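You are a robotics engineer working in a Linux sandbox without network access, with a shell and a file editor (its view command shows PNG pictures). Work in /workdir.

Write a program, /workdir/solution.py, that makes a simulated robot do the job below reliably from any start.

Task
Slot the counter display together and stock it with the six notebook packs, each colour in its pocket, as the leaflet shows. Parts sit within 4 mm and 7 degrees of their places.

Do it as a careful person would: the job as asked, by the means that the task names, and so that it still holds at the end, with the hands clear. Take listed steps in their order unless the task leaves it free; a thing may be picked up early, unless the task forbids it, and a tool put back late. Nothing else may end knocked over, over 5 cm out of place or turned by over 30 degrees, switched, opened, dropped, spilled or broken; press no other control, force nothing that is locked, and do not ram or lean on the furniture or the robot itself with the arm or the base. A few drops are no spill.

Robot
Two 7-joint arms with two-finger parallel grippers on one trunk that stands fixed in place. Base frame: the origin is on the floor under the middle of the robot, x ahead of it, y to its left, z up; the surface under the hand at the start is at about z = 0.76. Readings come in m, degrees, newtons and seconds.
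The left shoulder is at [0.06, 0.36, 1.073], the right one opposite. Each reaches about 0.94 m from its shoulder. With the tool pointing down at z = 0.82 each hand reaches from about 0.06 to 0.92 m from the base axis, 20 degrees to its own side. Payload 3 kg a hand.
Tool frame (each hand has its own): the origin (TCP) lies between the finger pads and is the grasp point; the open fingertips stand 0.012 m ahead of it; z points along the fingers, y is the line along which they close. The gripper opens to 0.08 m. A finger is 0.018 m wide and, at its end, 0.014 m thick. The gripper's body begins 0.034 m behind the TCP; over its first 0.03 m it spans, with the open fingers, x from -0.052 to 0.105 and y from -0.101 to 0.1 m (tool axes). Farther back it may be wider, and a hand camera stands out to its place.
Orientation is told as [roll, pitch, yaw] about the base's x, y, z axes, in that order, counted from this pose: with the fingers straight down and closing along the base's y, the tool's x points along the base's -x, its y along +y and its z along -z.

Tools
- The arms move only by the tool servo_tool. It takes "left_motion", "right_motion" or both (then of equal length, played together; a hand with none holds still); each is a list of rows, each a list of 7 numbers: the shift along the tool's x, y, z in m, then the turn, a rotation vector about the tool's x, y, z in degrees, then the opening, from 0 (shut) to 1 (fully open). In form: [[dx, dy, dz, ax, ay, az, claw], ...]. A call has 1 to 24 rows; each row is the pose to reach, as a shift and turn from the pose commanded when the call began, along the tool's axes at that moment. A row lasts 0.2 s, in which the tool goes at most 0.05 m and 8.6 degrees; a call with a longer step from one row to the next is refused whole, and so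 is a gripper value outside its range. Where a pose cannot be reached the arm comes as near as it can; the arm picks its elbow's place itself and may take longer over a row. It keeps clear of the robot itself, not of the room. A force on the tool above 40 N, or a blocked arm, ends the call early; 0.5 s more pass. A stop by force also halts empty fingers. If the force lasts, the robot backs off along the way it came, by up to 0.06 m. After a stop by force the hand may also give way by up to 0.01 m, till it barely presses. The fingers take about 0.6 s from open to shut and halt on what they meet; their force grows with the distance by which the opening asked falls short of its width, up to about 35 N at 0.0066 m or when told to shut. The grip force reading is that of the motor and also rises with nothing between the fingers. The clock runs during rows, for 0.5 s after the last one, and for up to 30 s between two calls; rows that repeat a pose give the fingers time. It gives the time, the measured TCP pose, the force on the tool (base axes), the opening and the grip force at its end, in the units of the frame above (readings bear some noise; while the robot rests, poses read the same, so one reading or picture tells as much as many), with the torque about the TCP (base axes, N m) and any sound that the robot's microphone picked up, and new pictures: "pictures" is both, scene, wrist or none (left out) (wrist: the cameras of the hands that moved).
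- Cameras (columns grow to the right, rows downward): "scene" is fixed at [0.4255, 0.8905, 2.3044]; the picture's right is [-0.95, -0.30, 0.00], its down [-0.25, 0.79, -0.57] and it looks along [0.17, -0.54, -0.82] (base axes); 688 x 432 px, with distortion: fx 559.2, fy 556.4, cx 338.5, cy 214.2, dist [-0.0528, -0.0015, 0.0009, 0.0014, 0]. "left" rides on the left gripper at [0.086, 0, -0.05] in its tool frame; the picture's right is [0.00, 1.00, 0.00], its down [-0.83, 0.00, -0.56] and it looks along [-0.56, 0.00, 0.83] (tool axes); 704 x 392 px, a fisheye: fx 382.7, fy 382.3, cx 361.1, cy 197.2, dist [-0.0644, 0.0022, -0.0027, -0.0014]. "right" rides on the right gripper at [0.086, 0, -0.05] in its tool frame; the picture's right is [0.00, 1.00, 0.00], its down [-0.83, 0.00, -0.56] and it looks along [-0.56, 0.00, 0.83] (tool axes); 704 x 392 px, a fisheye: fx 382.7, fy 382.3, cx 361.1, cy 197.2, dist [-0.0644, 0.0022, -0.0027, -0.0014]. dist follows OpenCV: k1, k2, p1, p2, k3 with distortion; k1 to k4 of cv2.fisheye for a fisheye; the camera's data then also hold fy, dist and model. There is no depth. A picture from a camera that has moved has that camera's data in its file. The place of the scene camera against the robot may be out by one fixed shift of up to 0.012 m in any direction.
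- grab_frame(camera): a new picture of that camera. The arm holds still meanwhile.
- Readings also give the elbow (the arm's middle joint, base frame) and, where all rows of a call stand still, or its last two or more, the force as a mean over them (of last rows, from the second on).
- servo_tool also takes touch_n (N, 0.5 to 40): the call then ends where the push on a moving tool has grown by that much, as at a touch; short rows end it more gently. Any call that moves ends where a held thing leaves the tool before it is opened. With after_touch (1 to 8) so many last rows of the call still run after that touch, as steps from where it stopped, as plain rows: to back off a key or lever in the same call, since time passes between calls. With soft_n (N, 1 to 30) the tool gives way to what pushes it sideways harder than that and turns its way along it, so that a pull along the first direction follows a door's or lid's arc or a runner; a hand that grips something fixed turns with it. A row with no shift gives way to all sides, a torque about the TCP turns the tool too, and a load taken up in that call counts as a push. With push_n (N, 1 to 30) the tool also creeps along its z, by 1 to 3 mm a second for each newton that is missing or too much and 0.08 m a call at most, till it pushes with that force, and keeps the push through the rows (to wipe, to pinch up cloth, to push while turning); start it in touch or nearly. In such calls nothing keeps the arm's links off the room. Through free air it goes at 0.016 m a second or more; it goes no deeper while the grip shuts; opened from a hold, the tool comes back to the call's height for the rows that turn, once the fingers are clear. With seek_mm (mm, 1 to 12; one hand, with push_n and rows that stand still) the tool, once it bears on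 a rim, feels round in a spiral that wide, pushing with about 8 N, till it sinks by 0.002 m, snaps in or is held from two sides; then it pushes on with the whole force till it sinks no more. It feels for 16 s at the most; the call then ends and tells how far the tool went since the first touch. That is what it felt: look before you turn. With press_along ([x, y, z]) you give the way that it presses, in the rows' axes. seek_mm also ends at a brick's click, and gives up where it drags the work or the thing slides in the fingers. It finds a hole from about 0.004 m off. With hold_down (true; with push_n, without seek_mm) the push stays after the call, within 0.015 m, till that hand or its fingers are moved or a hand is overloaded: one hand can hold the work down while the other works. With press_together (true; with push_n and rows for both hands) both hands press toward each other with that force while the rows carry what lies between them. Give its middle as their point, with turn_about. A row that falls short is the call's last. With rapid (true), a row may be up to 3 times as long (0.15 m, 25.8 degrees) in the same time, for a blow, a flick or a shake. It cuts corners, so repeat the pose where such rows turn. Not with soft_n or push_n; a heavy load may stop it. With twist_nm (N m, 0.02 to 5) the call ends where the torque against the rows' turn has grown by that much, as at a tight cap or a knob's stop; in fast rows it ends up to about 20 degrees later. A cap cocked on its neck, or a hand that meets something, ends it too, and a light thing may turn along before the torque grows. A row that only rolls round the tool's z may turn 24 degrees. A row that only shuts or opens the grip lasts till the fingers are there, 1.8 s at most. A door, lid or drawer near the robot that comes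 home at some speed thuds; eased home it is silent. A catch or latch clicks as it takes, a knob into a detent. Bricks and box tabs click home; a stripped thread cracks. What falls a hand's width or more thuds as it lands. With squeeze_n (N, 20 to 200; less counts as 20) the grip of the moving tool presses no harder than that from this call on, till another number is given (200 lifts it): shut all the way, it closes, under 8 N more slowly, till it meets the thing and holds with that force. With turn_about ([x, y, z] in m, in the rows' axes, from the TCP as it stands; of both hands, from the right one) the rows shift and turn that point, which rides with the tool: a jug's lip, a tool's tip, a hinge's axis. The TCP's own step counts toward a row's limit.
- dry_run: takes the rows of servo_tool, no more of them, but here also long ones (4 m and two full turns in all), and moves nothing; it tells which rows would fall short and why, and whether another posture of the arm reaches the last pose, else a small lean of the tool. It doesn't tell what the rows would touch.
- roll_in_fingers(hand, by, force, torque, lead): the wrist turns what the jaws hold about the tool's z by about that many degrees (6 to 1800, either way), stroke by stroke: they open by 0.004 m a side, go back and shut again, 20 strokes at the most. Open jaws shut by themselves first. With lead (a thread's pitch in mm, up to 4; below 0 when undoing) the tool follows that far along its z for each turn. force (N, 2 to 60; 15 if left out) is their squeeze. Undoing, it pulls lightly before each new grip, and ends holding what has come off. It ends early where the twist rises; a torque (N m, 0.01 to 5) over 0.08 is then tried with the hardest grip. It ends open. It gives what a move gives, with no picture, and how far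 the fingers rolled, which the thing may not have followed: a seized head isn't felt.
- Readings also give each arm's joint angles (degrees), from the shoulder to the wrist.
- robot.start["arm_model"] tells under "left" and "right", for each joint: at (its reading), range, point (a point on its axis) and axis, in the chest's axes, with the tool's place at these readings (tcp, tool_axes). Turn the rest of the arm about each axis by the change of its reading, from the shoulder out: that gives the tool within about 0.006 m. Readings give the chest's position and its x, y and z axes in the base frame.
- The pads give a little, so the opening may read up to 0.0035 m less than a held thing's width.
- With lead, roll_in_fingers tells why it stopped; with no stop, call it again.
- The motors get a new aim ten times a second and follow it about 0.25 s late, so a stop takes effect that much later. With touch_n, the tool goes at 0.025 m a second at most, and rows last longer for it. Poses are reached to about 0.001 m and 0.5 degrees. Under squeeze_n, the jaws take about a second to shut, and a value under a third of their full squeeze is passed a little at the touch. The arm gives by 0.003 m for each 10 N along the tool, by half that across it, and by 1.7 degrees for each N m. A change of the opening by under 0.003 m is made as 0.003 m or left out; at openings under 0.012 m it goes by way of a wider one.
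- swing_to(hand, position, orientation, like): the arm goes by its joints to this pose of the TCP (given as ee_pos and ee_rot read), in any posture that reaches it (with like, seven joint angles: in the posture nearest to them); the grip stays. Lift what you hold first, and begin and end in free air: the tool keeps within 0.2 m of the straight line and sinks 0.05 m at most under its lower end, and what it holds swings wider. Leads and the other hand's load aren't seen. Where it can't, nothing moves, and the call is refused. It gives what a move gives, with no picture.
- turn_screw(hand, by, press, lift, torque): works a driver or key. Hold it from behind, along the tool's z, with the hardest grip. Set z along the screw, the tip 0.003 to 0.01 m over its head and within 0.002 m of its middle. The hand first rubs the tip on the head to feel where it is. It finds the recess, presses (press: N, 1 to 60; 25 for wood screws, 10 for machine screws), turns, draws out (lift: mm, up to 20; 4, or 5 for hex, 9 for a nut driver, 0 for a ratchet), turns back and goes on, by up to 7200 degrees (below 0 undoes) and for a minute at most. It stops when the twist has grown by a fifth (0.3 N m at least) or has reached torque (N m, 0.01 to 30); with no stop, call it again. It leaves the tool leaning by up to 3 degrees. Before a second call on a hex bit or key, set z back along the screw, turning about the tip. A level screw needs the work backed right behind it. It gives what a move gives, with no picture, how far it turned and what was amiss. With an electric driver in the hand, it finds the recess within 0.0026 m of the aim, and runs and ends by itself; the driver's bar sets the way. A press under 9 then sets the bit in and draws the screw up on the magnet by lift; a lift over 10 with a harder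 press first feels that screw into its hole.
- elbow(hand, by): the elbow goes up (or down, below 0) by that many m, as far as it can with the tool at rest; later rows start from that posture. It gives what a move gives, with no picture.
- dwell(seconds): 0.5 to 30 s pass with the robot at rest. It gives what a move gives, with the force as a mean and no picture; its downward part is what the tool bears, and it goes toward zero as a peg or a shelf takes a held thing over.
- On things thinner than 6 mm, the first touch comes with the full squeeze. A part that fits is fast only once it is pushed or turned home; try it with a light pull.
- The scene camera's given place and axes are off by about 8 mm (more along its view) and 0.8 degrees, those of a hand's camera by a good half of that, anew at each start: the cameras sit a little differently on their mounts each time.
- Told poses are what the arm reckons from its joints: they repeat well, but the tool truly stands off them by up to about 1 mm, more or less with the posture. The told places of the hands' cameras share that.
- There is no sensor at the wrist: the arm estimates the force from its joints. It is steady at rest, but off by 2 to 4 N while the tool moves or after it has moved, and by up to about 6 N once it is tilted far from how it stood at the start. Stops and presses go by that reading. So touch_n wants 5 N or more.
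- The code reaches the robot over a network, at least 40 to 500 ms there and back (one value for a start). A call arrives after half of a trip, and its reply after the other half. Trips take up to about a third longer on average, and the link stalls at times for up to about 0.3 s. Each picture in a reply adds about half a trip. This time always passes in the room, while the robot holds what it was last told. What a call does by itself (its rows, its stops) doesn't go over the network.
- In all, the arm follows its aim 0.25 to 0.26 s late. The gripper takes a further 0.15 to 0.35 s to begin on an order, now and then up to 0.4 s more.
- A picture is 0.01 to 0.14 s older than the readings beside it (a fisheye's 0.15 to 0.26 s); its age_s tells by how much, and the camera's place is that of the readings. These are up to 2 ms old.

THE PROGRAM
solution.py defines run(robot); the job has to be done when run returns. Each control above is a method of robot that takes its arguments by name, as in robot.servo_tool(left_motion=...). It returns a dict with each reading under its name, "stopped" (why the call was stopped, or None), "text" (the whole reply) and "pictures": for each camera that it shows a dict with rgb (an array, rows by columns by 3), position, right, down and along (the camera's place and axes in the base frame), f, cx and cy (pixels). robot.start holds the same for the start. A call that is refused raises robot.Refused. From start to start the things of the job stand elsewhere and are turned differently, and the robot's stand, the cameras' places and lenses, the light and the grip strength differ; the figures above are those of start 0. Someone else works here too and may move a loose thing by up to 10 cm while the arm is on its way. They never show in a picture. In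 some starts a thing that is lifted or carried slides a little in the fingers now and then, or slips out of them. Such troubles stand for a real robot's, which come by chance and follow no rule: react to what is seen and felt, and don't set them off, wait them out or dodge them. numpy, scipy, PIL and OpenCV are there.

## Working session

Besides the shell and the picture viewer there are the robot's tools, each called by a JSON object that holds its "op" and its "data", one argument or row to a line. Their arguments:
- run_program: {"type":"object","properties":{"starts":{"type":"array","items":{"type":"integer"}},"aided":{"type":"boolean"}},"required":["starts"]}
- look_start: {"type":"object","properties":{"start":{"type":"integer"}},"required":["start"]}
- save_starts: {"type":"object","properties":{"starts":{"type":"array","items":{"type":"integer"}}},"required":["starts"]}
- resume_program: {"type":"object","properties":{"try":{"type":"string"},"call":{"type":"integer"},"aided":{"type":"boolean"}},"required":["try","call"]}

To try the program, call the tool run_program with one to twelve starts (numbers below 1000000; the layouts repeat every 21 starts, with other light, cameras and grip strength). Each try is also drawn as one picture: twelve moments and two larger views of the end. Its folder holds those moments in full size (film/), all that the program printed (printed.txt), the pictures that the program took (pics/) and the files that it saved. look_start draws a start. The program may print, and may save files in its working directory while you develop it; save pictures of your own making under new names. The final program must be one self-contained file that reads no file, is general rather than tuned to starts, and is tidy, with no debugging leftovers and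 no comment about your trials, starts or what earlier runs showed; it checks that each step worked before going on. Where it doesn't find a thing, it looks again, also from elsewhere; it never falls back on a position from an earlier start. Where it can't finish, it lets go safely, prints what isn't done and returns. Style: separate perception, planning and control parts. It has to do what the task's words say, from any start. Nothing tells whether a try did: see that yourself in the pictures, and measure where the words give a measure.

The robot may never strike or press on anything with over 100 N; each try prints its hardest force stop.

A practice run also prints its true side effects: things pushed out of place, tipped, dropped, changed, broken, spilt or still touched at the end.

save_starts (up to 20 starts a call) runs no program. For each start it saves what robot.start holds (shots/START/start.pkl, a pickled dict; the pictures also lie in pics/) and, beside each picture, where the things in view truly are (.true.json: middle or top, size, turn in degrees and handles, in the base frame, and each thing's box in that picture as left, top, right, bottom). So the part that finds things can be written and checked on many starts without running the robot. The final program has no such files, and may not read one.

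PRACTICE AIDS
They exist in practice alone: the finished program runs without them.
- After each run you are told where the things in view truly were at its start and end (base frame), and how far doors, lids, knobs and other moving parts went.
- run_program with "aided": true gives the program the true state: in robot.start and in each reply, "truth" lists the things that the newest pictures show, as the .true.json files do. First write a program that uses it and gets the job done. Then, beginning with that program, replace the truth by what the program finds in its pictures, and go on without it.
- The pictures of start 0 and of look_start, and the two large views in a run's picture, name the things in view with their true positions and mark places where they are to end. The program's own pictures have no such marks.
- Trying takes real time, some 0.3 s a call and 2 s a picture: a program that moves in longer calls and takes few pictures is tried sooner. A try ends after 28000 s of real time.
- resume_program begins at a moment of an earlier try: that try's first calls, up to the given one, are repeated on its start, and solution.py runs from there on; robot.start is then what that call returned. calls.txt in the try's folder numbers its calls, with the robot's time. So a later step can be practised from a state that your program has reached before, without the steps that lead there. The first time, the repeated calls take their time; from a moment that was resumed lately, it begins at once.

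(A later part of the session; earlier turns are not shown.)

```bash
cd /workdir && sed -n 330,620p src/c_planning.py && cat src/d_control.py
```

```text
    def snags(grasp):
        return sum(np.abs(grasp.grip - grip).max() < 0.4 and gap_between(grasp.grip, grip)[0] < 0.02 for grip in part.snags)

    leaning = [body for body in scene if body is not part and body.shape.size[1] == PLATE and leans(body)]
    firm = [body for body in scene if body is not part and body not in leaning]
    firm += [Body(body.kind, stood_up(body.pose)) for body in leaning]
    options = usable(options, part.pose, firm, (0, 0.015, 0.03, STAND_OFF), least)
    options = with_room(options, part.pose, leaning, least=-0.006, ample=least)
    return sorted((grasp.changed(part=part, cost=grasp.cost + 2.5 * snags(grasp)) for grasp in options), key=cost_of)


class Goal:
    """Where a part is to go: its poses there, the things round it, and from how high it may be let go."""

    def __init__(self, part, place, scene, drop=0.0):
        self.places, self.drop = [place @ turn for turn in turns_of(part)], drop
        self.scene = [body for body in scene if body is not part]

    def ways(self, options, least=0.0015):
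        """The grasps that suit the goal, each with the pose that it gives the part; the best first."""
        found = [(grasp, place) for place in self.places
                 for grasp in usable(options, raised(place, self.drop), self.scene, least=least)]
        return sorted(found, key=lambda way: way[0].cost)


def plan_grasp(part, scene, goal=None, least=0.0015):
    """The best plain grasp that has reach and room both where the part is and at its goal."""
    options = ways_to_take(part, plain_grasps(part.kind), scene, least)
    if goal is not None:
        options = [grasp for grasp, _ in goal.ways(options)]
    return options[0] if options else None


def cost_of(grasp):
    return np.inf if grasp is None else grasp.cost


def plan_pick(part, scene, goal):
    """A grasp for a part in any pose: one that suits the goal, or else one from which the other
    hand can take it over."""
    grasp = plan_grasp(part, scene, goal)
    if grasp is not None and not part.snags:
        return grasp
    options = ways_to_take(part, all_grasps(part.kind), scene)
    direct = next((grasp for grasp, _ in goal.ways(options)), None)
    takers = [grasp for grasp, _ in goal.ways(all_grasps(part.kind))] if options else []
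    for giver in options[:40:2]:
        if giver.cost + 6 < cost_of(direct) and plan_meeting(part, giver, takers, [b for b in scene if b is not part]):
            return giver
    return direct


MEETINGS = np.array([pose((x, y, z), yaw, pitch, roll) for x in (0.45, 0.55, 0.68) for y in (0, 0.13, -0.13)
                     for z in (0.93, 1.02, 1.12) for yaw in both_ways(0, 30) for pitch in both_ways(0, 25)
                     for roll in both_ways(0, 20)])


def plan_meeting(part, giver, takers, scene):
    """Where one hand can offer the part so that the other gets one of the takers' grasps.
    Returns that grasp and the part's pose."""
    giving = [body for back in (0, 0.04) for body in hand_bodies(backed_off(giver.grip, back), giver.gape)]
    wrist = apply(giver.grip, (0, 0, -WRIST_TO_TCP))
    takers = [grasp for grasp in takers if grasp.hand != giver.hand
              and np.linalg.norm(apply(grasp.grip, (0, 0, -WRIST_TO_TCP)) - wrist) > WRISTS_APART]
    for taker in with_room(takers, np.eye(4), giving, (0, 0.035, STAND_OFF), HANDS_APART, HANDS_APART + 0.006)[:8]:
        grips = {grasp.hand: grasp.grip for grasp in (giver, taker)}
        across = unit(apply(grips["left"], (0, 0, -WRIST_TO_TCP)) - apply(grips["right"], (0, 0, -WRIST_TO_TCP)))
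        up = -grips["left"][:3, 2] - grips["right"][:3, 2] + 0.05 * (grips["left"][:3, 0] + grips["right"][:3, 0])
        up = unit(up - (up @ across) * across)
        frame = pose((giver.grip + taker.grip)[:3, 3] / 2)
        frame[:3, :3] = np.transpose([np.cross(across, up), across, up])
        places = MEETINGS @ inverse(frame)
        able, strain = np.ones(len(places), bool), 3 * places[:, 2, 3] + 2 * np.abs(places[:, 1, 3])
        for hand, back in itertools.product(HANDS, (0, STAND_OFF)):
            tools = backed_off(places @ grips[hand], back)
            arm = Wrist(hand, tools)
            able &= reaches(hand, tools) & (tilt_of(tools) < 100)
            strain += (tilt_of(tools) / 70) ** 2 + ((arm.bend - 70) / 70) ** 2 + (arm.twist / TWIST_SPAN) ** 4
        movers = [Body(part.kind, np.eye(4)), *giving, *hand_bodies(backed_off(taker.grip, 0.03), FULL_OPENING)]
        places = places[able][np.argsort(strain[able])[:60]]
        places = places[clearance(movers, places, [*scene, TABLE]) >= 0.05]
        if len(places):
            return taker.changed(part=part), places[0]
    return None


def cautious_steps(distance, narrows):
    """Steps along a way; they are shortest round the depths at which something may be met."""
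    depths = np.linspace(0, distance, int(np.ceil(max(distance, 0) / 0.0011)) + 1)[1:]
    near = np.abs(depths[:, None] - narrows).min(1) < 0.0045
    return depths[near | (np.arange(len(depths))[::-1] % 3 == 0)]


POST_LEAN, POST_INSET = 8.0, 0.003


def post_corner(hand):
    """Toward which corner of its hole a post is led: the back one on the hand's own side."""
    return np.array([-SIDE[hand], 1.0, 0])


def entering_pose(kind, place, hand):
    """How a part goes down toward its place: a panel with its back corner first, a post leaning
    with one corner well inside the hole, and a part for a pocket a little off the back wall."""
    if kind == "panel":
        corner = pose((0.07, 0, 0))
        return place @ corner @ pose(pitch=2.5) @ inverse(corner)
    if kind == "post":
        way = post_corner(hand)
        corner = pose(place[:3, 3] + way * POST_SIDE / 2)
        return corner @ step_pose([*-way * POST_INSET, *np.cross(EZ, way) * POST_LEAN]) @ inverse(corner) @ place
    return pose((0, -0.0015 * (kind in POCKETED), 0)) @ place


def plan_true_up(post, place, scene, hands):
    """A wide grasp round the top of a leaning post, were it upright, that closes along its lean."""
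    closing = np.argmax(np.abs((inverse(place) @ post.pose)[:2, 2]))
    options = [grasp.changed(width=0.032) for grasp in all_grasps("post")
               if grasp.hand in hands and abs(grasp.grip[closing, 1]) > 0.9 and grasp.grip[2, 3] > POST_LENGTH - 0.02]
    return next(iter(usable(options, place, scene, (0, STAND_OFF))), None)


def looking_pose(target, bearing, distance, dip=CAMERA_DIP, tilt=0.0):
    """The tool's pose whose camera sees the target from that far, along that bearing and dip."""
    tool = tool_pose((0, 0, 0), bearing, -tilt)
    ray = pose(yaw=bearing, pitch=dip)[:3, 0]
    return pose(target - distance * ray - apply(tool, CAMERA_IN_TOOL)) @ tool


def plan_lookout(hand, target, bearings, scene, keep_off=(), distances=(0.24, 0.28, 0.32, 0.36, 0.4, 0.45),
                 slants=((45, 0), (35, 12), (60, 0))):
    """Where an empty hand can stand to see the target: near to it, and along a liked bearing."""
    options = itertools.product(enumerate(bearings), enumerate(distances), enumerate(slants))
    movers = hand_movers(FULL_OPENING)
    for (_, bearing), (_, distance), (_, slant) in sorted(options, key=lambda o: sum(rank for rank, _ in o)):
        tool = looking_pose(target, bearing, distance, *slant)
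        if (reaches(hand, tool) and tool[2, 3] > TABLE_Z + 0.06 and clearance(movers, tool, scene)[0] >= 0.03
                and clearance(movers, tool, keep_off, 0.08)[0] >= 0.07):
            return tool
    return None


TABLE_FRONT = 0.39                              # no thing is set down nearer than this
SITE_X, SITE_YAW = 0.53, -90.0
SITE_SHIFT, SITE_TURN = 0.018, 6.0              # how near to the site is near enough


def plan_site(plinth, scene):
    """Where the display is to be built: facing the robot, in reach of both hands, clear of the racks."""
    sites = [pose((SITE_X, y, TABLE_Z), SITE_YAW) for y in np.arange(-0.12, 0.121, 0.01)]
    deep = Body("plinth", pose((0, 0.05, 0)), Shape().block(*plinth.shape.size[:2] + (0, 0.1), PLINTH_TOP))
    room = clearance([deep], sites, scene, 0.06)
    return sites[int(np.argmax(room - 0.2 * np.abs([site[1, 3] for site in sites])))]


def turn_to(place, goal):
    return wrap(yaw_of(goal) - yaw_of(place))


def swept_by(plinth, site):
    """The room that the plinth takes on its way to the site, and with the fingertips that turn it there."""
    shift, turn = site[:3, 3] - plinth.pose[:3, 3], turn_to(plinth.pose, site)
    wide = Shape().block(*plinth.shape.size[:2] + 0.04 * (abs(turn) > SITE_TURN), PLINTH_TOP)
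    return ([Body("plinth", pose(shift * share) @ plinth.pose) for share in np.linspace(0, 1, 6)]
            + [Body("plinth", site @ pose(yaw=-turn * share), wide) for share in np.linspace(0, 1, 2 + int(abs(turn) / 12))])


def free_run(hand, tools, scene):
    """The first of these poses, as far as the shut hand has reach and room."""
    tools = list(itertools.takewhile(lambda tool: reaches(hand, tool), tools))
    return tools and tools[:np.argmin(np.r_[clearance(hand_movers(0.0), tools, scene, 0.01) >= 0.008, False])]


def plan_drag(plinth, site, scene):
    """Fingertips on the plinth's leading rim draw it toward the site; it lags a little behind them.
    Returns the hand and its poses."""
    shift = 1.06 * (site[:3, 3] - plinth.pose[:3, 3])
    heading, rim = unit(shift @ plinth.pose[:3, :3]), plinth.shape.size[:2] / 2 - 0.017
    point = apply(plinth.pose, heading / np.max(np.abs(heading[:2]) / rim) + (PLINTH_TOP + FINGER_TIP) * EZ)
    runs = [(hand, free_run(hand, [tool_pose(point + shift * share, yaw * SIDE[hand])
                                   for share in np.linspace(0, 1, 20)], scene))
            for hand, yaw in itertools.product(HANDS, (-90, -45, -135, 0))]
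    return max(((hand, run) for hand, run in runs if len(run) > 3), default=None,
               key=lambda option: len(option[1]) - Wrist(option[0], option[1][0]).stretch)


def plan_carry(plinth, site, scene):
    """Both hands take the plinth between their shut fingertips, and slide and turn it toward the site
    as far as they can. Returns each hand's pose in the plinth's frame, and the plinth's poses."""
    turn, half, movers = turn_to(plinth.pose, site), plinth.shape.size / 2, hand_movers(0.0)
    shift = site[:3, 3] - plinth.pose[:3, 3]
    places = [pose(shift * min(1, share * max(1, abs(turn) / 30))) @ plinth.pose @ pose(yaw=turn * share)
              for share in np.linspace(0, 1, 3 + int(abs(turn) / 3 + np.linalg.norm(shift) / 0.01))]

    def holds(hand, out):
        sideways = np.copysign(1, turn) * np.cross(EZ, out)
        for share, yaw in itertools.product(both_ways(0, 0.5, 1), range(0, 360, 45)):
            lever = share * min(0.07, np.abs(sideways) @ half - 0.025)
            away = np.abs(out) @ half + np.abs(out @ pose(yaw=yaw)[:3, :3]) @ (0.009, 0.017, 0) + 0.011
            grip = tool_pose(out * away + sideways * lever + (0.014 + FINGER_TIP) * EZ, yaw)
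            tools = itertools.takewhile(lambda tool: SIDE[hand] * (tool[1, 3] - plinth.pose[1, 3]) > 0.06,
                                        (place @ grip for place in places))
            run = free_run(hand, tools, scene)
            if len(run) >= min(4, len(places)):
                yield grip, lever, len(run), SIDE[hand] * run[len(run) // 2][1, 0]

    options = []
    for out in (EX, EY, -EX, -EY):
        for pair in itertools.product(holds("left", out), holds("right", -out)):
            grips, levers, counts, cameras_out = zip(*pair)
            if 0 <= sum(levers) <= 0.08:
                options.append((min(counts) + sum(cameras_out) / 2 - 10 * abs(levers[0] - levers[1]), min(counts), grips))
    for _, count, (left, right) in sorted(options, key=lambda option: -option[0]):
        if clearance(movers, inverse(right) @ left, movers, 0.1)[0] >= 0.085:
            return {"left": left, "right": right}, places[:count]
    return None


def plan_nudge(riser, scene):
    """A riser that has no room for the hand round it is drawn along its length by a fingertip on
    its top, till it has. Returns the hand and its poses."""
    others, shape = [body for body in scene if body is not riser], [Body(riser.kind, np.eye(4))]
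    top = apply(riser.pose, (0, 0, riser.shape.size[2] + FINGER_TIP))
    for distance in sorted(both_ways(*np.arange(0.02, 0.25, 0.02)), key=abs):
        shifts = [pose(riser.pose[:3, 0] * distance * share) for share in np.linspace(0.1, 1, 10)]
        moved = Body(riser.kind, shifts[-1] @ riser.pose)
        if (moved.middle[0] < TABLE_FRONT or clearance(shape, [s @ riser.pose for s in shifts], others).min() < 0.008
                or plan_grasp(moved, others, least=0.008) is None):
            continue
        for hand, tilt, yaw in itertools.product(sorted(HANDS, key=lambda h: -SIDE[h] * top[1]), (0, 15), range(0, 360, 30)):
            tool = tool_pose(top, yaw, 0) @ pose(pitch=-tilt)
            path = [tool, *(shift @ tool for shift in shifts)]
            if all(reaches(hand, step) for step in path) and clearance(hand_movers(0), path, others).min() >= 0.008:
                return hand, path
    return None


def table_spots(near, span):
    """Places on the strip of table in front of the racks, the nearest first."""
    spots = [pose((x, y, TABLE_Z), yaw) for x in np.arange(TABLE_FRONT, 0.6, 0.025) for y in np.arange(*span, 0.025)
             for yaw in (0, 90) if (y > span[0] + 0.04 if yaw else x > TABLE_FRONT + 0.02)]
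    return sorted(spots, key=lambda spot: np.linalg.norm(spot[:3, 3] - near))


def plan_aside(hold, held, scene):
    """A free spot for a part that is held in that pose, with its lowest face on the table."""
    up = held[:3, np.argmax(np.abs(held[2, :3]))]
    level = step_pose([0, 0, 0, *Rotation.align_vectors([EZ], [up * np.sign(up[2])])[0].as_rotvec(degrees=True)]) @ held
    middle, lowest = apply(level, hold.part.shape.middle), apply(level, hold.part.shape.corners)[:, 2].min()
    places = np.array(table_spots(middle, (-0.6, 0.6))) @ pose((-middle[0], -middle[1], -lowest)) @ level
    rooms = clearance([Body(hold.part.kind, np.eye(4))], places, scene)
    return next((place for margin in (0.055, 0.02) for place in places[rooms >= margin]
                 if usable([hold], place, scene)), None)


SMALL_PULL, SMALL_TURN = 0.04, 20.0             # well short of putting a rack out of place


def plan_pull(rack, home, scene):
    """Where a rack is to be drawn so that its parts can be taken. The board rack goes back to its
    home later; the others stay, and are drawn only a little."""
    base, origin, yaw = rack[0], home[:3, 3], yaw_of(home)
    if base.kind == "post stand":
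        way = unit((SHOULDER["left" if origin[1] > 0 else "right"] - origin) * (1, 1, 0))
        turn = np.clip(wrap(np.degrees(np.arctan2(way[1], way[0])) + 90 - yaw, 180), -SMALL_TURN, SMALL_TURN)
        places = (pose(origin + way * SMALL_PULL * shift, yaw + turn * share)
                  for shift in (1, 0.75, 0.5) for share in (1, 0.5, 0))
    else:
        pulls = np.arange(0.025, 0.24, 0.01) if base.kind == "board rack" else (0.03, SMALL_PULL)
        places = (home @ pose((0, -pull, 0)) for spare in (0.03, 0.012, 0.002) for pull in pulls
                  if all_handy(rack, home @ pose((0, spare - pull, 0)), scene))
    place = next((place for place in places if clearance([Body(base.kind, np.eye(4))], place, scene)[0] >= 0.008
                  and plan_handle(rack, place, scene)), base.pose)
    distance, angle = gap_between(base.pose, place)
    return place if distance > 0.005 or angle > 4 else None


def all_handy(rack, place, scene):
    """Whether the rack's parts could be taken from straight above, were it at that place."""
    motion = place @ inverse(rack[0].pose)
    return all(usable([grasp for grasp in plain_grasps(part.kind) if tilt_of(grasp.grip) < 1], motion @ part.pose, scene)
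               for part in rack[1:])


def plan_handle(rack, place, scene):
    """The foremost part by which the rack can be slid to that place, and the grasp for it."""
    for part in sorted(rack[1:], key=lambda part: part.middle[0]):
        options = ways_to_take(part, plain_grasps(part.kind), [*scene, *rack])
        for grasp in usable(options, place @ inverse(rack[0].pose) @ part.pose, scene):
            return grasp.changed(part=part)
    return None


# ======================================================================================
# CONTROL
# ======================================================================================

GIVE = 0.0004                                   # of an arm, for each newton
PLAIN_POSTURE = [30, -30, 0, 140, 0, 65, 30]


class Trouble(Exception):
    """A step did not go as planned."""


class FellShort(Trouble):
    """A hand came only near to its goal."""


class Arms:
    """Moves the arms through poses of the base frame, and keeps their latest readings."""

    ROWS = 22

    def __init__(self, robot):
        self.robot, self.state = robot, robot.start
        self.aim = {hand: self.tool(hand) for hand in HANDS}
        self.claw = {hand: min(1.0, self.opening(hand) / FULL_OPENING) for hand in HANDS}
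        self.gripping = set()

    def call(self, control, **arguments):
        try:
            return getattr(self.robot, control)(**arguments)
        except self.robot.Refused as refusal:
            raise Trouble(f"the robot refused: {refusal}") from refusal

    def tool(self, hand):
        roll, pitch, yaw = self.state[f"{hand}_ee_rot"]
        return pose(self.state[f"{hand}_ee_pos"], yaw, pitch, roll) @ DOWN

    def opening(self, hand):
        return self.state[f"{hand}_gripper_width"]

    def force(self, hand):
        return np.array(self.state[f"{hand}_contact_force"])

    def holds(self, hand):
        """Whether something keeps the fingers wider apart than they were told."""
        return self.opening(hand) > self.claw[hand] * FULL_OPENING + 0.0018

    def picture(self, hand):
        return self.call("grab_frame", camera=hand)["pictures"][hand]

    def play(self, pieces, **options):
        motions = {f"{hand}_motion": [[*pose_step(inverse(self.aim[hand]) @ tool).tolist(), self.claw[hand]]
                                      for tool in piece] for hand, piece in pieces.items()}
        self.state = self.call("servo_tool", **motions, **options)
        for hand, piece in pieces.items():
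            self.aim[hand] = self.tool(hand) if self.state["stopped"] else piece[-1]

    def follow(self, paths, **options):
        """Takes each hand through its poses, one row each. Returns why it stopped early, if so."""
        for first in range(0, max(map(len, paths.values())), self.ROWS):
            self.play({hand: path[first:first + self.ROWS] for hand, path in paths.items()}, **options)
            for hand in self.gripping:
                if not self.holds(hand):
                    raise Trouble(f"the {hand} hand has lost what it held")
            if self.state["stopped"]:
                return self.state["stopped"]
        return None

    def travel(self, hand, path):
        """A move through free air."""
        stopped = self.follow({hand: path})
        distance, angle = gap_between(self.tool(hand), path[-1])
        if not stopped and (distance > 0.002 or angle > 1):
            self.aim[hand] = self.tool(hand)
            stopped = self.follow({hand: leg(hand, self.aim[hand], path[-1]) + path[-1:]})
            distance, angle = gap_between(self.tool(hand), path[-1])
        if stopped:
            raise Trouble(f"the {hand} hand was {stopped}")
        if distance > 0.008 or angle > 3:
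            self.aim[hand] = self.tool(hand)
            raise FellShort(f"the {hand} hand fell short of its goal")
        self.aim[hand] = blend(self.aim[hand], self.tool(hand), 0.3)

    def straight(self, hand, goal, step=0.03):
        self.travel(hand, leg(hand, self.aim[hand], goal, step))

    def wound_up(self, hand):
        """Whether the elbow has wandered off to one side."""
        return not -80 < self.state[f"{hand}_joint angles"][2] < 25

    def unwind(self, hand, tool):
        """Takes up the plain posture for this pose; the hand may swing wide meanwhile."""
        turn = Rotation.from_matrix((tool @ DOWN)[:3, :3]).as_euler("xyz", degrees=True)
        self.state = self.call("swing_to", hand=hand, position=tool[:3, 3].tolist(), orientation=turn.tolist(),
                               like=PLAIN_POSTURE)
        self.aim[hand] = self.tool(hand) if self.state["stopped"] else tool

    def settle(self, hand, goal, point, tolerance=0.0003):
        """Goes to the pose, then trims it till a point of the tool's frame reads as in place."""
        self.straight(hand, goal, 0.015)
        for _ in range(3):
            miss = apply(goal, point) - apply(self.tool(hand), point)
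            if np.linalg.norm(miss) < tolerance:
                break
            self.follow({hand: [pose(0.8 * miss) @ self.aim[hand]] * 2})

    def probe(self, hand, shifts, newtons=8.0):
        """Moves through shifts from the present aim till the tool touches. Tells whether it did."""
        return self.follow({hand: [pose(shift) @ self.aim[hand] for shift in shifts]}, touch_n=newtons) is not None

    def wiggle(self, hand, frame, width):
        """Presses down lightly while the tool sways along and about the axes of a level frame."""
        phases = np.linspace(0, 2 * np.pi, self.ROWS + 1)[1:]
        sways = [pose((0.5 * width * np.sin(3 * phase), width * np.sin(2 * phase), 0), 200 * width * np.sin(3 * phase))
                 for phase in phases]
        self.follow({hand: [frame @ sway @ inverse(frame) @ self.aim[hand] for sway in sways]},
                    push_n=7, press_along=(-self.aim[hand][2, :3]).tolist())
        self.aim[hand] = raised(self.tool(hand), -GIVE * max(0, self.force(hand)[2]))

    def draw(self, hand, shifts, newtons):
        """Presses down on what the hand touches while it makes these shifts."""
        path = [pose(shift) @ self.aim[hand] for shift in shifts]
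        self.follow({hand: path[:1] * 2 + path}, push_n=newtons, press_along=(-self.aim[hand][2, :3]).tolist())
        self.aim[hand] = self.tool(hand)

    def carry_between(self, motions):
        """Both hands press toward each other while they make these motions."""
        self.follow({hand: [motion @ self.aim[hand] for motion in motions] for hand in HANDS},
                    push_n=12, press_together=True)
        self.aim = {hand: self.tool(hand) for hand in HANDS}

    def set_opening(self, hand, width, squeeze=200):
        claw = float(np.clip(width / FULL_OPENING, 0, 1))
        if claw != self.claw[hand]:
            self.claw[hand] = claw
            self.play({hand: [self.aim[hand]] * 2}, squeeze_n=squeeze)
```

```bash
cd /workdir && sed -n 1,380p src/e_job.py
```

```text
# ======================================================================================
# JOB
# ======================================================================================

REST = {hand: tool_pose((0.38, 0.57 * SIDE[hand], 1.06)) for hand in HANDS}
SURVEYS = (
    (("left", (0.4, 0.22, 1.12), 0, 0), ("left", (0.6, 0.25, 1.12), 0, 0),
     ("right", (0.4, -0.2, 1.12), 0, 0), ("right", (0.62, -0.2, 1.13), -25, 0),
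     ("right", (0.74, -0.4, 1.13), 10, -10)),
    (("left", (0.42, 0.45, 1.15), -50, 0), ("left", (0.66, 0.3, 1.15), -90, 0),
     ("left", (0.42, 0.15, 1.15), 30, 0), ("right", (0.42, -0.15, 1.15), -30, 0),
     ("right", (0.45, -0.5, 1.15), 40, 0), ("right", (0.72, -0.2, 1.15), -40, -10)),
)
ATTEMPTS = 7
OFFSETS = np.array([(0, 0, 0), (0, -0.001, 0), (0.001, 0.0005, 0), (-0.001, 0.0005, 0)])     # of the tries at a place
SEATED = 0.007                                  # a part this near to its floor is past all narrows


class Handling:
    """Moves the hands among the things on the table: looks, takes, hands over and puts down."""

    def __init__(self, robot):
        self.arms, self.table = Arms(robot), Table()
        self.held = {}                  # hand: the grasp that it has made

    # ---- Moving and looking

    def view(self, hand):
        arms = self.arms
        return View(arms.picture(hand), hand, self.table.mounts[hand],
                    {h: arms.tool(h) for h in HANDS}, {h: arms.opening(h) for h in HANDS})

    def movers(self, hand):
        return hand_movers(self.arms.opening(hand), self.held.get(hand))

    def hand_at(self, hand):
        """The hand and its load, where they are now."""
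        bodies = self.movers(hand)
        move_bodies(bodies, self.arms.aim[hand])
        return bodies

    def loaded_hand(self, hand):
        return self.hand_at(hand) if hand in self.held else []

    def go(self, hand, goal, make_way=True):
        """Takes a hand and its load along a free route; an idle hand in the way goes to rest first."""
        other = OTHER[hand]
        path, room = route(hand, self.arms.aim[hand], goal, self.movers(hand), self.table.scene() + self.loaded_hand(other))
        if room < -0.002:
            raise Trouble(f"there is no free way for the {hand} hand")
        if make_way and other not in self.held:
            if clearance(self.movers(hand), path, self.hand_at(other), 0.08).min() < 0.065:
                self.rest(other)
        self.arms.travel(hand, path)

    def rest(self, hand, afresh=False):
        with suppress(FellShort):
            self.go(hand, REST[hand], make_way=False)
        if afresh or self.arms.wound_up(hand):
            self.arms.unwind(hand, REST[hand])

    def lower(self, hand, distance, newtons=8.0, narrows=()):
        """Goes down that far, gently at first, at last and past the narrows, which are given as depths.
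        Returns how much of the way is left."""
        start = self.arms.tool(hand)[2, 3]
        self.arms.probe(hand, np.outer(cautious_steps(distance, [0.003, *narrows, distance - 0.003]), -EZ), newtons)
        return distance - (start - self.arms.tool(hand)[2, 3])

    def look_from(self, hand, tool):
        self.arms.set_opening(hand, FULL_OPENING)
        with suppress(FellShort):
            self.go(hand, tool)
        return self.view(hand)

    def lookout(self, hand, target, bearings, **options):
        """Where an empty hand can see the target from. Its bearings count toward the other side."""
        return plan_lookout(hand, target, [-SIDE[hand] * bearing for bearing in bearings],
                            self.table.scene(), self.loaded_hand(OTHER[hand]), **options)

    def look_at(self, hand, target, bearings, **options):
        tool = self.lookout(hand, target, bearings, **options)
        if tool is None:
            raise Trouble(f"the {hand} hand finds no place to look from")
        return self.look_from(hand, tool)

    def look_round(self, target):
        """Views of the table round the target, from high up and from one side after another."""
        near = "left" if target[1] > 0 else "right"
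        for hand, bearing in ((near, 130), (near, 65), (near, 0), (OTHER[near], 50), (OTHER[near], 105), (near, -55)):
            tool = self.lookout(hand, np.array([*target[:2], TABLE_Z + 0.03]), (bearing, bearing - 20, bearing + 20),
                                distances=(0.38, 0.44, 0.5), slants=((65, 0), (52, 0)))
            if tool is not None and hand not in self.held:
                if OTHER[hand] not in self.held:
                    self.rest(OTHER[hand])
                yield self.look_from(hand, tool)

    def survey(self):
        views = []
        for hand in HANDS:
            self.arms.straight(hand, raised(self.arms.aim[hand], 1.12 - self.arms.aim[hand][2, 3]))
        for stations in SURVEYS:
            for hand in HANDS:
                self.arms.straight(OTHER[hand], raised(REST[OTHER[hand]], 0.06), 0.045)
                for _, position, yaw, pitch in (station for station in stations if station[0] == hand):
                    self.arms.straight(hand, tool_pose(position, yaw, pitch), 0.045)
                    views.append(self.view(hand))
            missing = self.table.read(views)
            if missing is None:
                return
        raise Trouble(f"the {missing} was not found")

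    def locate(self, body, views, span=0.012):
        """Makes sure of the place of the body and its group from these views, or else from further ones."""
        group = self.table.group_of(body)
        if self.table.confirm(views, group, span, [body for hand in self.held for body in self.hand_at(hand)[2:]]):
            return
        if group in self.table.loose:
            self.search_for(body)
            return
        views = []
        for view in self.look_round(group[0].middle):
            views.append(view)
            if self.table.find_again(views, group):
                return
        raise Trouble(f"the {group[0].name} is lost")

    def search_for(self, part):
        """Looks for a part that is not where it was: round that place first, then farther off."""
        self.table.lose(part)
        views = []
        for shift in ((0, 0, 0), (-0.12, 0.14, 0), (-0.12, -0.14, 0), (0.16, 0, 0)):
            target, views = part.middle + shift, views[:2]
            for count, view in enumerate(self.look_round(target), 1):
                views.append(view)
                if count == 4 and self.table.find_lost(views, part, target):
                    return
            if len(views) > 1 and self.table.find_lost(views, part, target):
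                return
        raise Trouble(f"the {part.name} is lost")

    # ---- Taking and putting down

    def take(self, plan, name):
        """Grips a part. The plan gives the grasp, with its part, for things as they stand now."""
        for _ in range(6):
            grasp = plan()
            if grasp is None:
                raise Trouble(f"the {name} cannot be gripped where it is")
            hand, part, tool = grasp.hand, grasp.part, grasp.part.pose @ grasp.grip
            views = [self.look_from(hand, within_reach(hand, backed_off(tool, STAND_OFF)))]
            stand_off = self.arms.aim[hand]
            self.locate(part, views)
            distance, angle = gap_between(tool, part.pose @ grasp.grip)
            if distance > 0.008 or angle > 5 or self.arms.aim[hand] is not stand_off:
                continue
            if part in self.table.racked and not self.table.measure_racked(views, part):
                self.search_for(part)
            elif ways_to_take(part, [grasp], self.table.scene(), least=0.0) and self.close_on(grasp):
                return hand
        raise Trouble(f"the {name} could not be gripped")

    def close_on(self, grasp):
        """Goes in from the stand-off and grips. Fingers that take a thin part by its edges first
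        feel for what it lies on."""
        arms, hand, part, tool = self.arms, grasp.hand, grasp.part, grasp.part.pose @ grasp.grip
        part.snags.append(grasp.first_grip)
        arms.set_opening(hand, grasp.gape)
        arms.straight(hand, backed_off(tool, grasp.depth + WAY_IN), 0.015)
        if not arms.probe(hand, np.outer(cautious_steps(grasp.depth + WAY_IN, [WAY_IN]), tool[:3, 2])):
            arms.settle(hand, tool, np.zeros(3), 0.0006)
            if grasp.depth < PLATE and arms.probe(hand, np.outer(np.arange(1, 6) * 0.001, tool[:3, 2]), 6):
                arms.straight(hand, backed_off(arms.aim[hand], 0.0004))
            asked, squeeze = hold_for(part, grasp)
            arms.set_opening(hand, asked, squeeze)
            if max(asked + 0.002, grasp.width - 0.003) < arms.opening(hand) < grasp.width + 0.003:
                self.held[hand] = grasp
                arms.gripping.add(hand)
                part.snags.pop()
                return True
            arms.set_opening(hand, grasp.gape)
        arms.straight(hand, within_reach(hand, backed_off(tool, STAND_OFF)), 0.015)
        return False

    def lift_out(self, hand):
        """A part that leans is wedged in its rack, and so it is set upright first."""
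        arms, part = self.arms, self.held[hand].part
        part.homes.append(part.pose)
        self.table.remove(part)
        tool = within_reach(hand, stood_up(part.pose) @ inverse(part.pose) @ arms.aim[hand])
        part.pose = stood_up(part.pose)
        lifted = within_reach(hand, pose(way_out(part, tool, self.movers(hand), self.table.scene())) @ tool)
        arms.travel(hand, leg(hand, arms.aim[hand], tool, 0.003, 1.2) + [tool] + leg(hand, tool, lifted, 0.008))

    def let_go(self, hand):
        hold = self.held.pop(hand)
        self.arms.gripping.discard(hand)
        self.arms.set_opening(hand, hold.gape)
        self.arms.straight(hand, within_reach(hand, backed_off(self.arms.aim[hand], hold.depth + 0.018)), 0.012)

    def hand_over(self, giver, goal):
        """The other hand takes the part over, with a grasp that suits the goal."""
        hold, taker = self.held[giver], OTHER[giver]
        part = hold.part
        meeting = plan_meeting(part, hold, [grasp for grasp, _ in goal.ways(all_grasps(part.kind))], self.table.scene())
        if meeting is None:
            raise Trouble(f"the {part.name} cannot be handed over")
        grasp, place = meeting
        self.rest(taker)
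        self.go(giver, place @ hold.grip)
        for _ in range(3):
            part.pose = self.arms.tool(giver) @ inverse(hold.flat_grip)
            views = [self.look_from(taker, backed_off(part.pose @ grasp.grip, STAND_OFF)), self.view(giver)]
            before = part.pose
            if not self.table.measure_offered(views, part, self.arms.tool(giver)):
                raise Trouble(f"the {part.name} is not to be seen in the fingers")
            hold.grip = inverse(part.pose) @ self.arms.tool(giver)
            if gap_between(before @ grasp.grip, part.pose @ grasp.grip)[0] < 0.008 and self.close_on(grasp):
                self.let_go(giver)
                self.rest(giver)
                return
        raise Trouble(f"the {part.name} could not be handed over")

    def pick(self, part, goal):
        """Gets the part into a hand in a way that suits the goal. Returns that hand and the part's pose there."""
        if not self.held:
            self.lift_out(self.take(lambda: plan_pick(part, self.table.scene(), goal), part.name))
        for _ in HANDS:
            (hand, hold), = self.held.items()
            for _, place in goal.ways([hold], least=0.0):
                return hand, place
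            self.hand_over(hand, goal)
        raise Trouble(f"the {part.name} is held the wrong way")

    def put_down(self, hand, place):
        hold = self.held[hand]
        self.go(hand, raised(place @ hold.grip, 0.035))
        self.lower(hand, 0.037)
        hold.part.pose = max((place @ turn for turn in turns_of(hold.part)), key=lambda turned: turned[2, 2].round(2))
        self.table.loose.append([hold.part])
        self.let_go(hand)

    def put_aside(self, hand):
        """Puts what the hand holds on a free spot of the table, the way up that it is held."""
        hold = self.held[hand]
        held = self.arms.aim[hand] @ inverse(hold.grip)
        place = plan_aside(hold, held, self.table.scene())
        if place is None:
            raise Trouble(f"there is no room to put the {hold.part.name} down")
        self.put_down(hand, place)

    def free_hands(self):
        """After a step that went wrong: notes what has left the fingers, and takes empty hands into free air."""
        arms, table = self.arms, self.table
        for hand, hold in list(self.held.items()):
            if hold.part in table.scene():
                self.let_go(hand)
            elif not arms.holds(hand):
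                del self.held[hand]
                arms.gripping.discard(hand)
                if not self.held:
                    hold.part.pose = arms.tool(hand) @ inverse(hold.grip)
                    table.lose(hold.part)
        for hand in HANDS:
            if hand not in self.held:
                with suppress(FellShort):
                    for tool in (backed_off(arms.aim[hand], 0.04), raised(backed_off(arms.aim[hand], 0.04), 0.03)):
                        if tool[2, 3] < REST[hand][2, 3] + 0.1:
                            arms.straight(hand, within_reach(hand, tool), 0.015)

    # ---- Sliding things over the table

    def overlook(self, body):
        """A view of the whole of a thing on the table, from the nearer hand."""
        return self.look_at("left" if body.middle[1] > 0 else "right", body.middle, (25, 50, 0, 75),
                            distances=(0.3, 0.35, 0.4, 0.46), slants=((62, 0), (50, 0)))

    def hover(self, tools):
        """Brings shut hands over these poses. Two hands need their plain postures to come close together."""
        for hand in HANDS:
            if hand not in tools or len(tools) > 1:
                self.rest(hand, afresh=hand in tools)
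        for hand, tool in tools.items():
            self.arms.set_opening(hand, 0)
            self.go(hand, raised(tool, 0.05), make_way=False)

    def rise_and_see(self, hands, body, place):
        """Lifts the hands off a thing that they were to slide to that place, and sees how far it came."""
        aim, group, start = self.arms.aim, self.table.group_of(body), body.pose
        self.arms.follow({hand: [raised(aim[hand], lift) for lift in (0.01, 0.04, 0.07)] for hand in hands})
        aim.update({hand: self.arms.tool(hand) for hand in hands})
        place_bodies(group, place)
        views = [self.overlook(body)]
        self.table.track(views, group, start)
        self.locate(body, views)

    def drag(self, body, hand, tools, newtons):
        """Draws a thing over the table with shut fingertips on its top."""
        arms = self.arms
        self.hover({hand: tools[0]})
        arms.straight(hand, raised(tools[0], 0.008))
        touched = self.lower(hand, 0.016, 6) > 0.001
        start = arms.tool(hand)
        if touched:
            arms.draw(hand, [tool[:3, 3] - tools[0][:3, 3] for tool in tools], newtons)
        self.rise_and_see([hand], body, pose((arms.tool(hand) - start)[:3, 3] * (1, 1, 0)) @ body.pose)

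    def nudge(self, part):
        """Draws a part to where it can be gripped. Tells whether there was a way to."""
        plan = plan_nudge(part, self.table.scene())
        if plan is not None:
            self.drag(part, *plan, 6)
        return plan is not None


class Job(Handling):
    """The leaflet's steps, and what has to be made ready for them."""

    def __init__(self, robot):
        super().__init__(robot)
        self.steps = leaflet()
        self.site, self.homes = None, {}

    # ---- Making room

    def frame_at_site(self):
        return [Body("plinth", self.site), *self.table.display[1:],
                *(Body(step.name, self.site @ step.place) for step in self.steps_left()
                  if step.name == "panel" or step.name in BOARD_HEIGHT)]

    def clear_away(self, zone):
        """Sets aside the risers that stand in the zone, or where they could not be gripped later."""
        table, frame = self.table, self.frame_at_site()

        def fine(riser, others):
            place = next(step.place for step in self.steps if step.name == riser.kind)
            pocket = Goal(riser, self.site @ place, frame, POCKETED[riser.kind])
            return (clearance([Body(riser.kind, np.eye(4))], riser.pose, zone)[0] >= 0.02
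                    and plan_grasp(riser, others + frame, pocket) is not None)

        def goals_for(riser):
            others = table.scene(without=[riser])
            low, high = sorted(rack[0].pose[1, 3] for rack in table.racks[:2])
            spots = table_spots(riser.middle, (low - 0.115, high + 0.25))
            rooms = clearance([Body(riser.kind, np.eye(4))], spots, [*others, *frame, *zone])
            for margin, (spot, room) in itertools.product((0.05, 0.025), zip(spots, rooms)):
                if room >= margin and fine(Body(riser.kind, spot), others):
                    yield Goal(riser, spot, others)

        for _ in range(12):
            risers = [part for part, in table.loose if "riser" in part.kind
                      and not fine(part, table.scene(without=[part, *table.display]))]
            if not risers:
                return
            free = [riser for riser in risers if plan_grasp(riser, table.scene())]
            riser = max(free or risers, key=lambda body: body.middle[2])
            if not free and riser.pose[2, 2] > 0.99 and self.nudge(riser):
                continue
            goals = itertools.tee(itertools.islice(goals_for(riser), 40))
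            goal = next(itertools.chain((goal for goal in goals[0] if plan_grasp(riser, table.scene(), goal)), goals[1]), None)
            if goal is None:
                raise Trouble(f"there is no room for the {riser.name}")
            self.put_down(*self.pick(riser, goal))
        raise Trouble("the risers could not be set aside")

    def bring_plinth(self):
        """Slides the plinth to where both hands reach all of it, and turns it to face the robot."""
        table, plinth = self.table, self.table.display[0]
        self.site = plan_site(plinth, table.racked)
        for attempt in range(10):
            distance, angle = gap_between(plinth.pose, self.site)
            slack = 1 + attempt // 6
            if distance < slack * SITE_SHIFT and angle < slack * SITE_TURN:
                self.site = plinth.pose
                return
            self.clear_away(swept_by(plinth, self.site))
            if attempt == 0:
                self.locate(plinth, [self.overlook(plinth)])
            plan = plan_carry(plinth, self.site, table.racked) if distance < 0.09 else None
```

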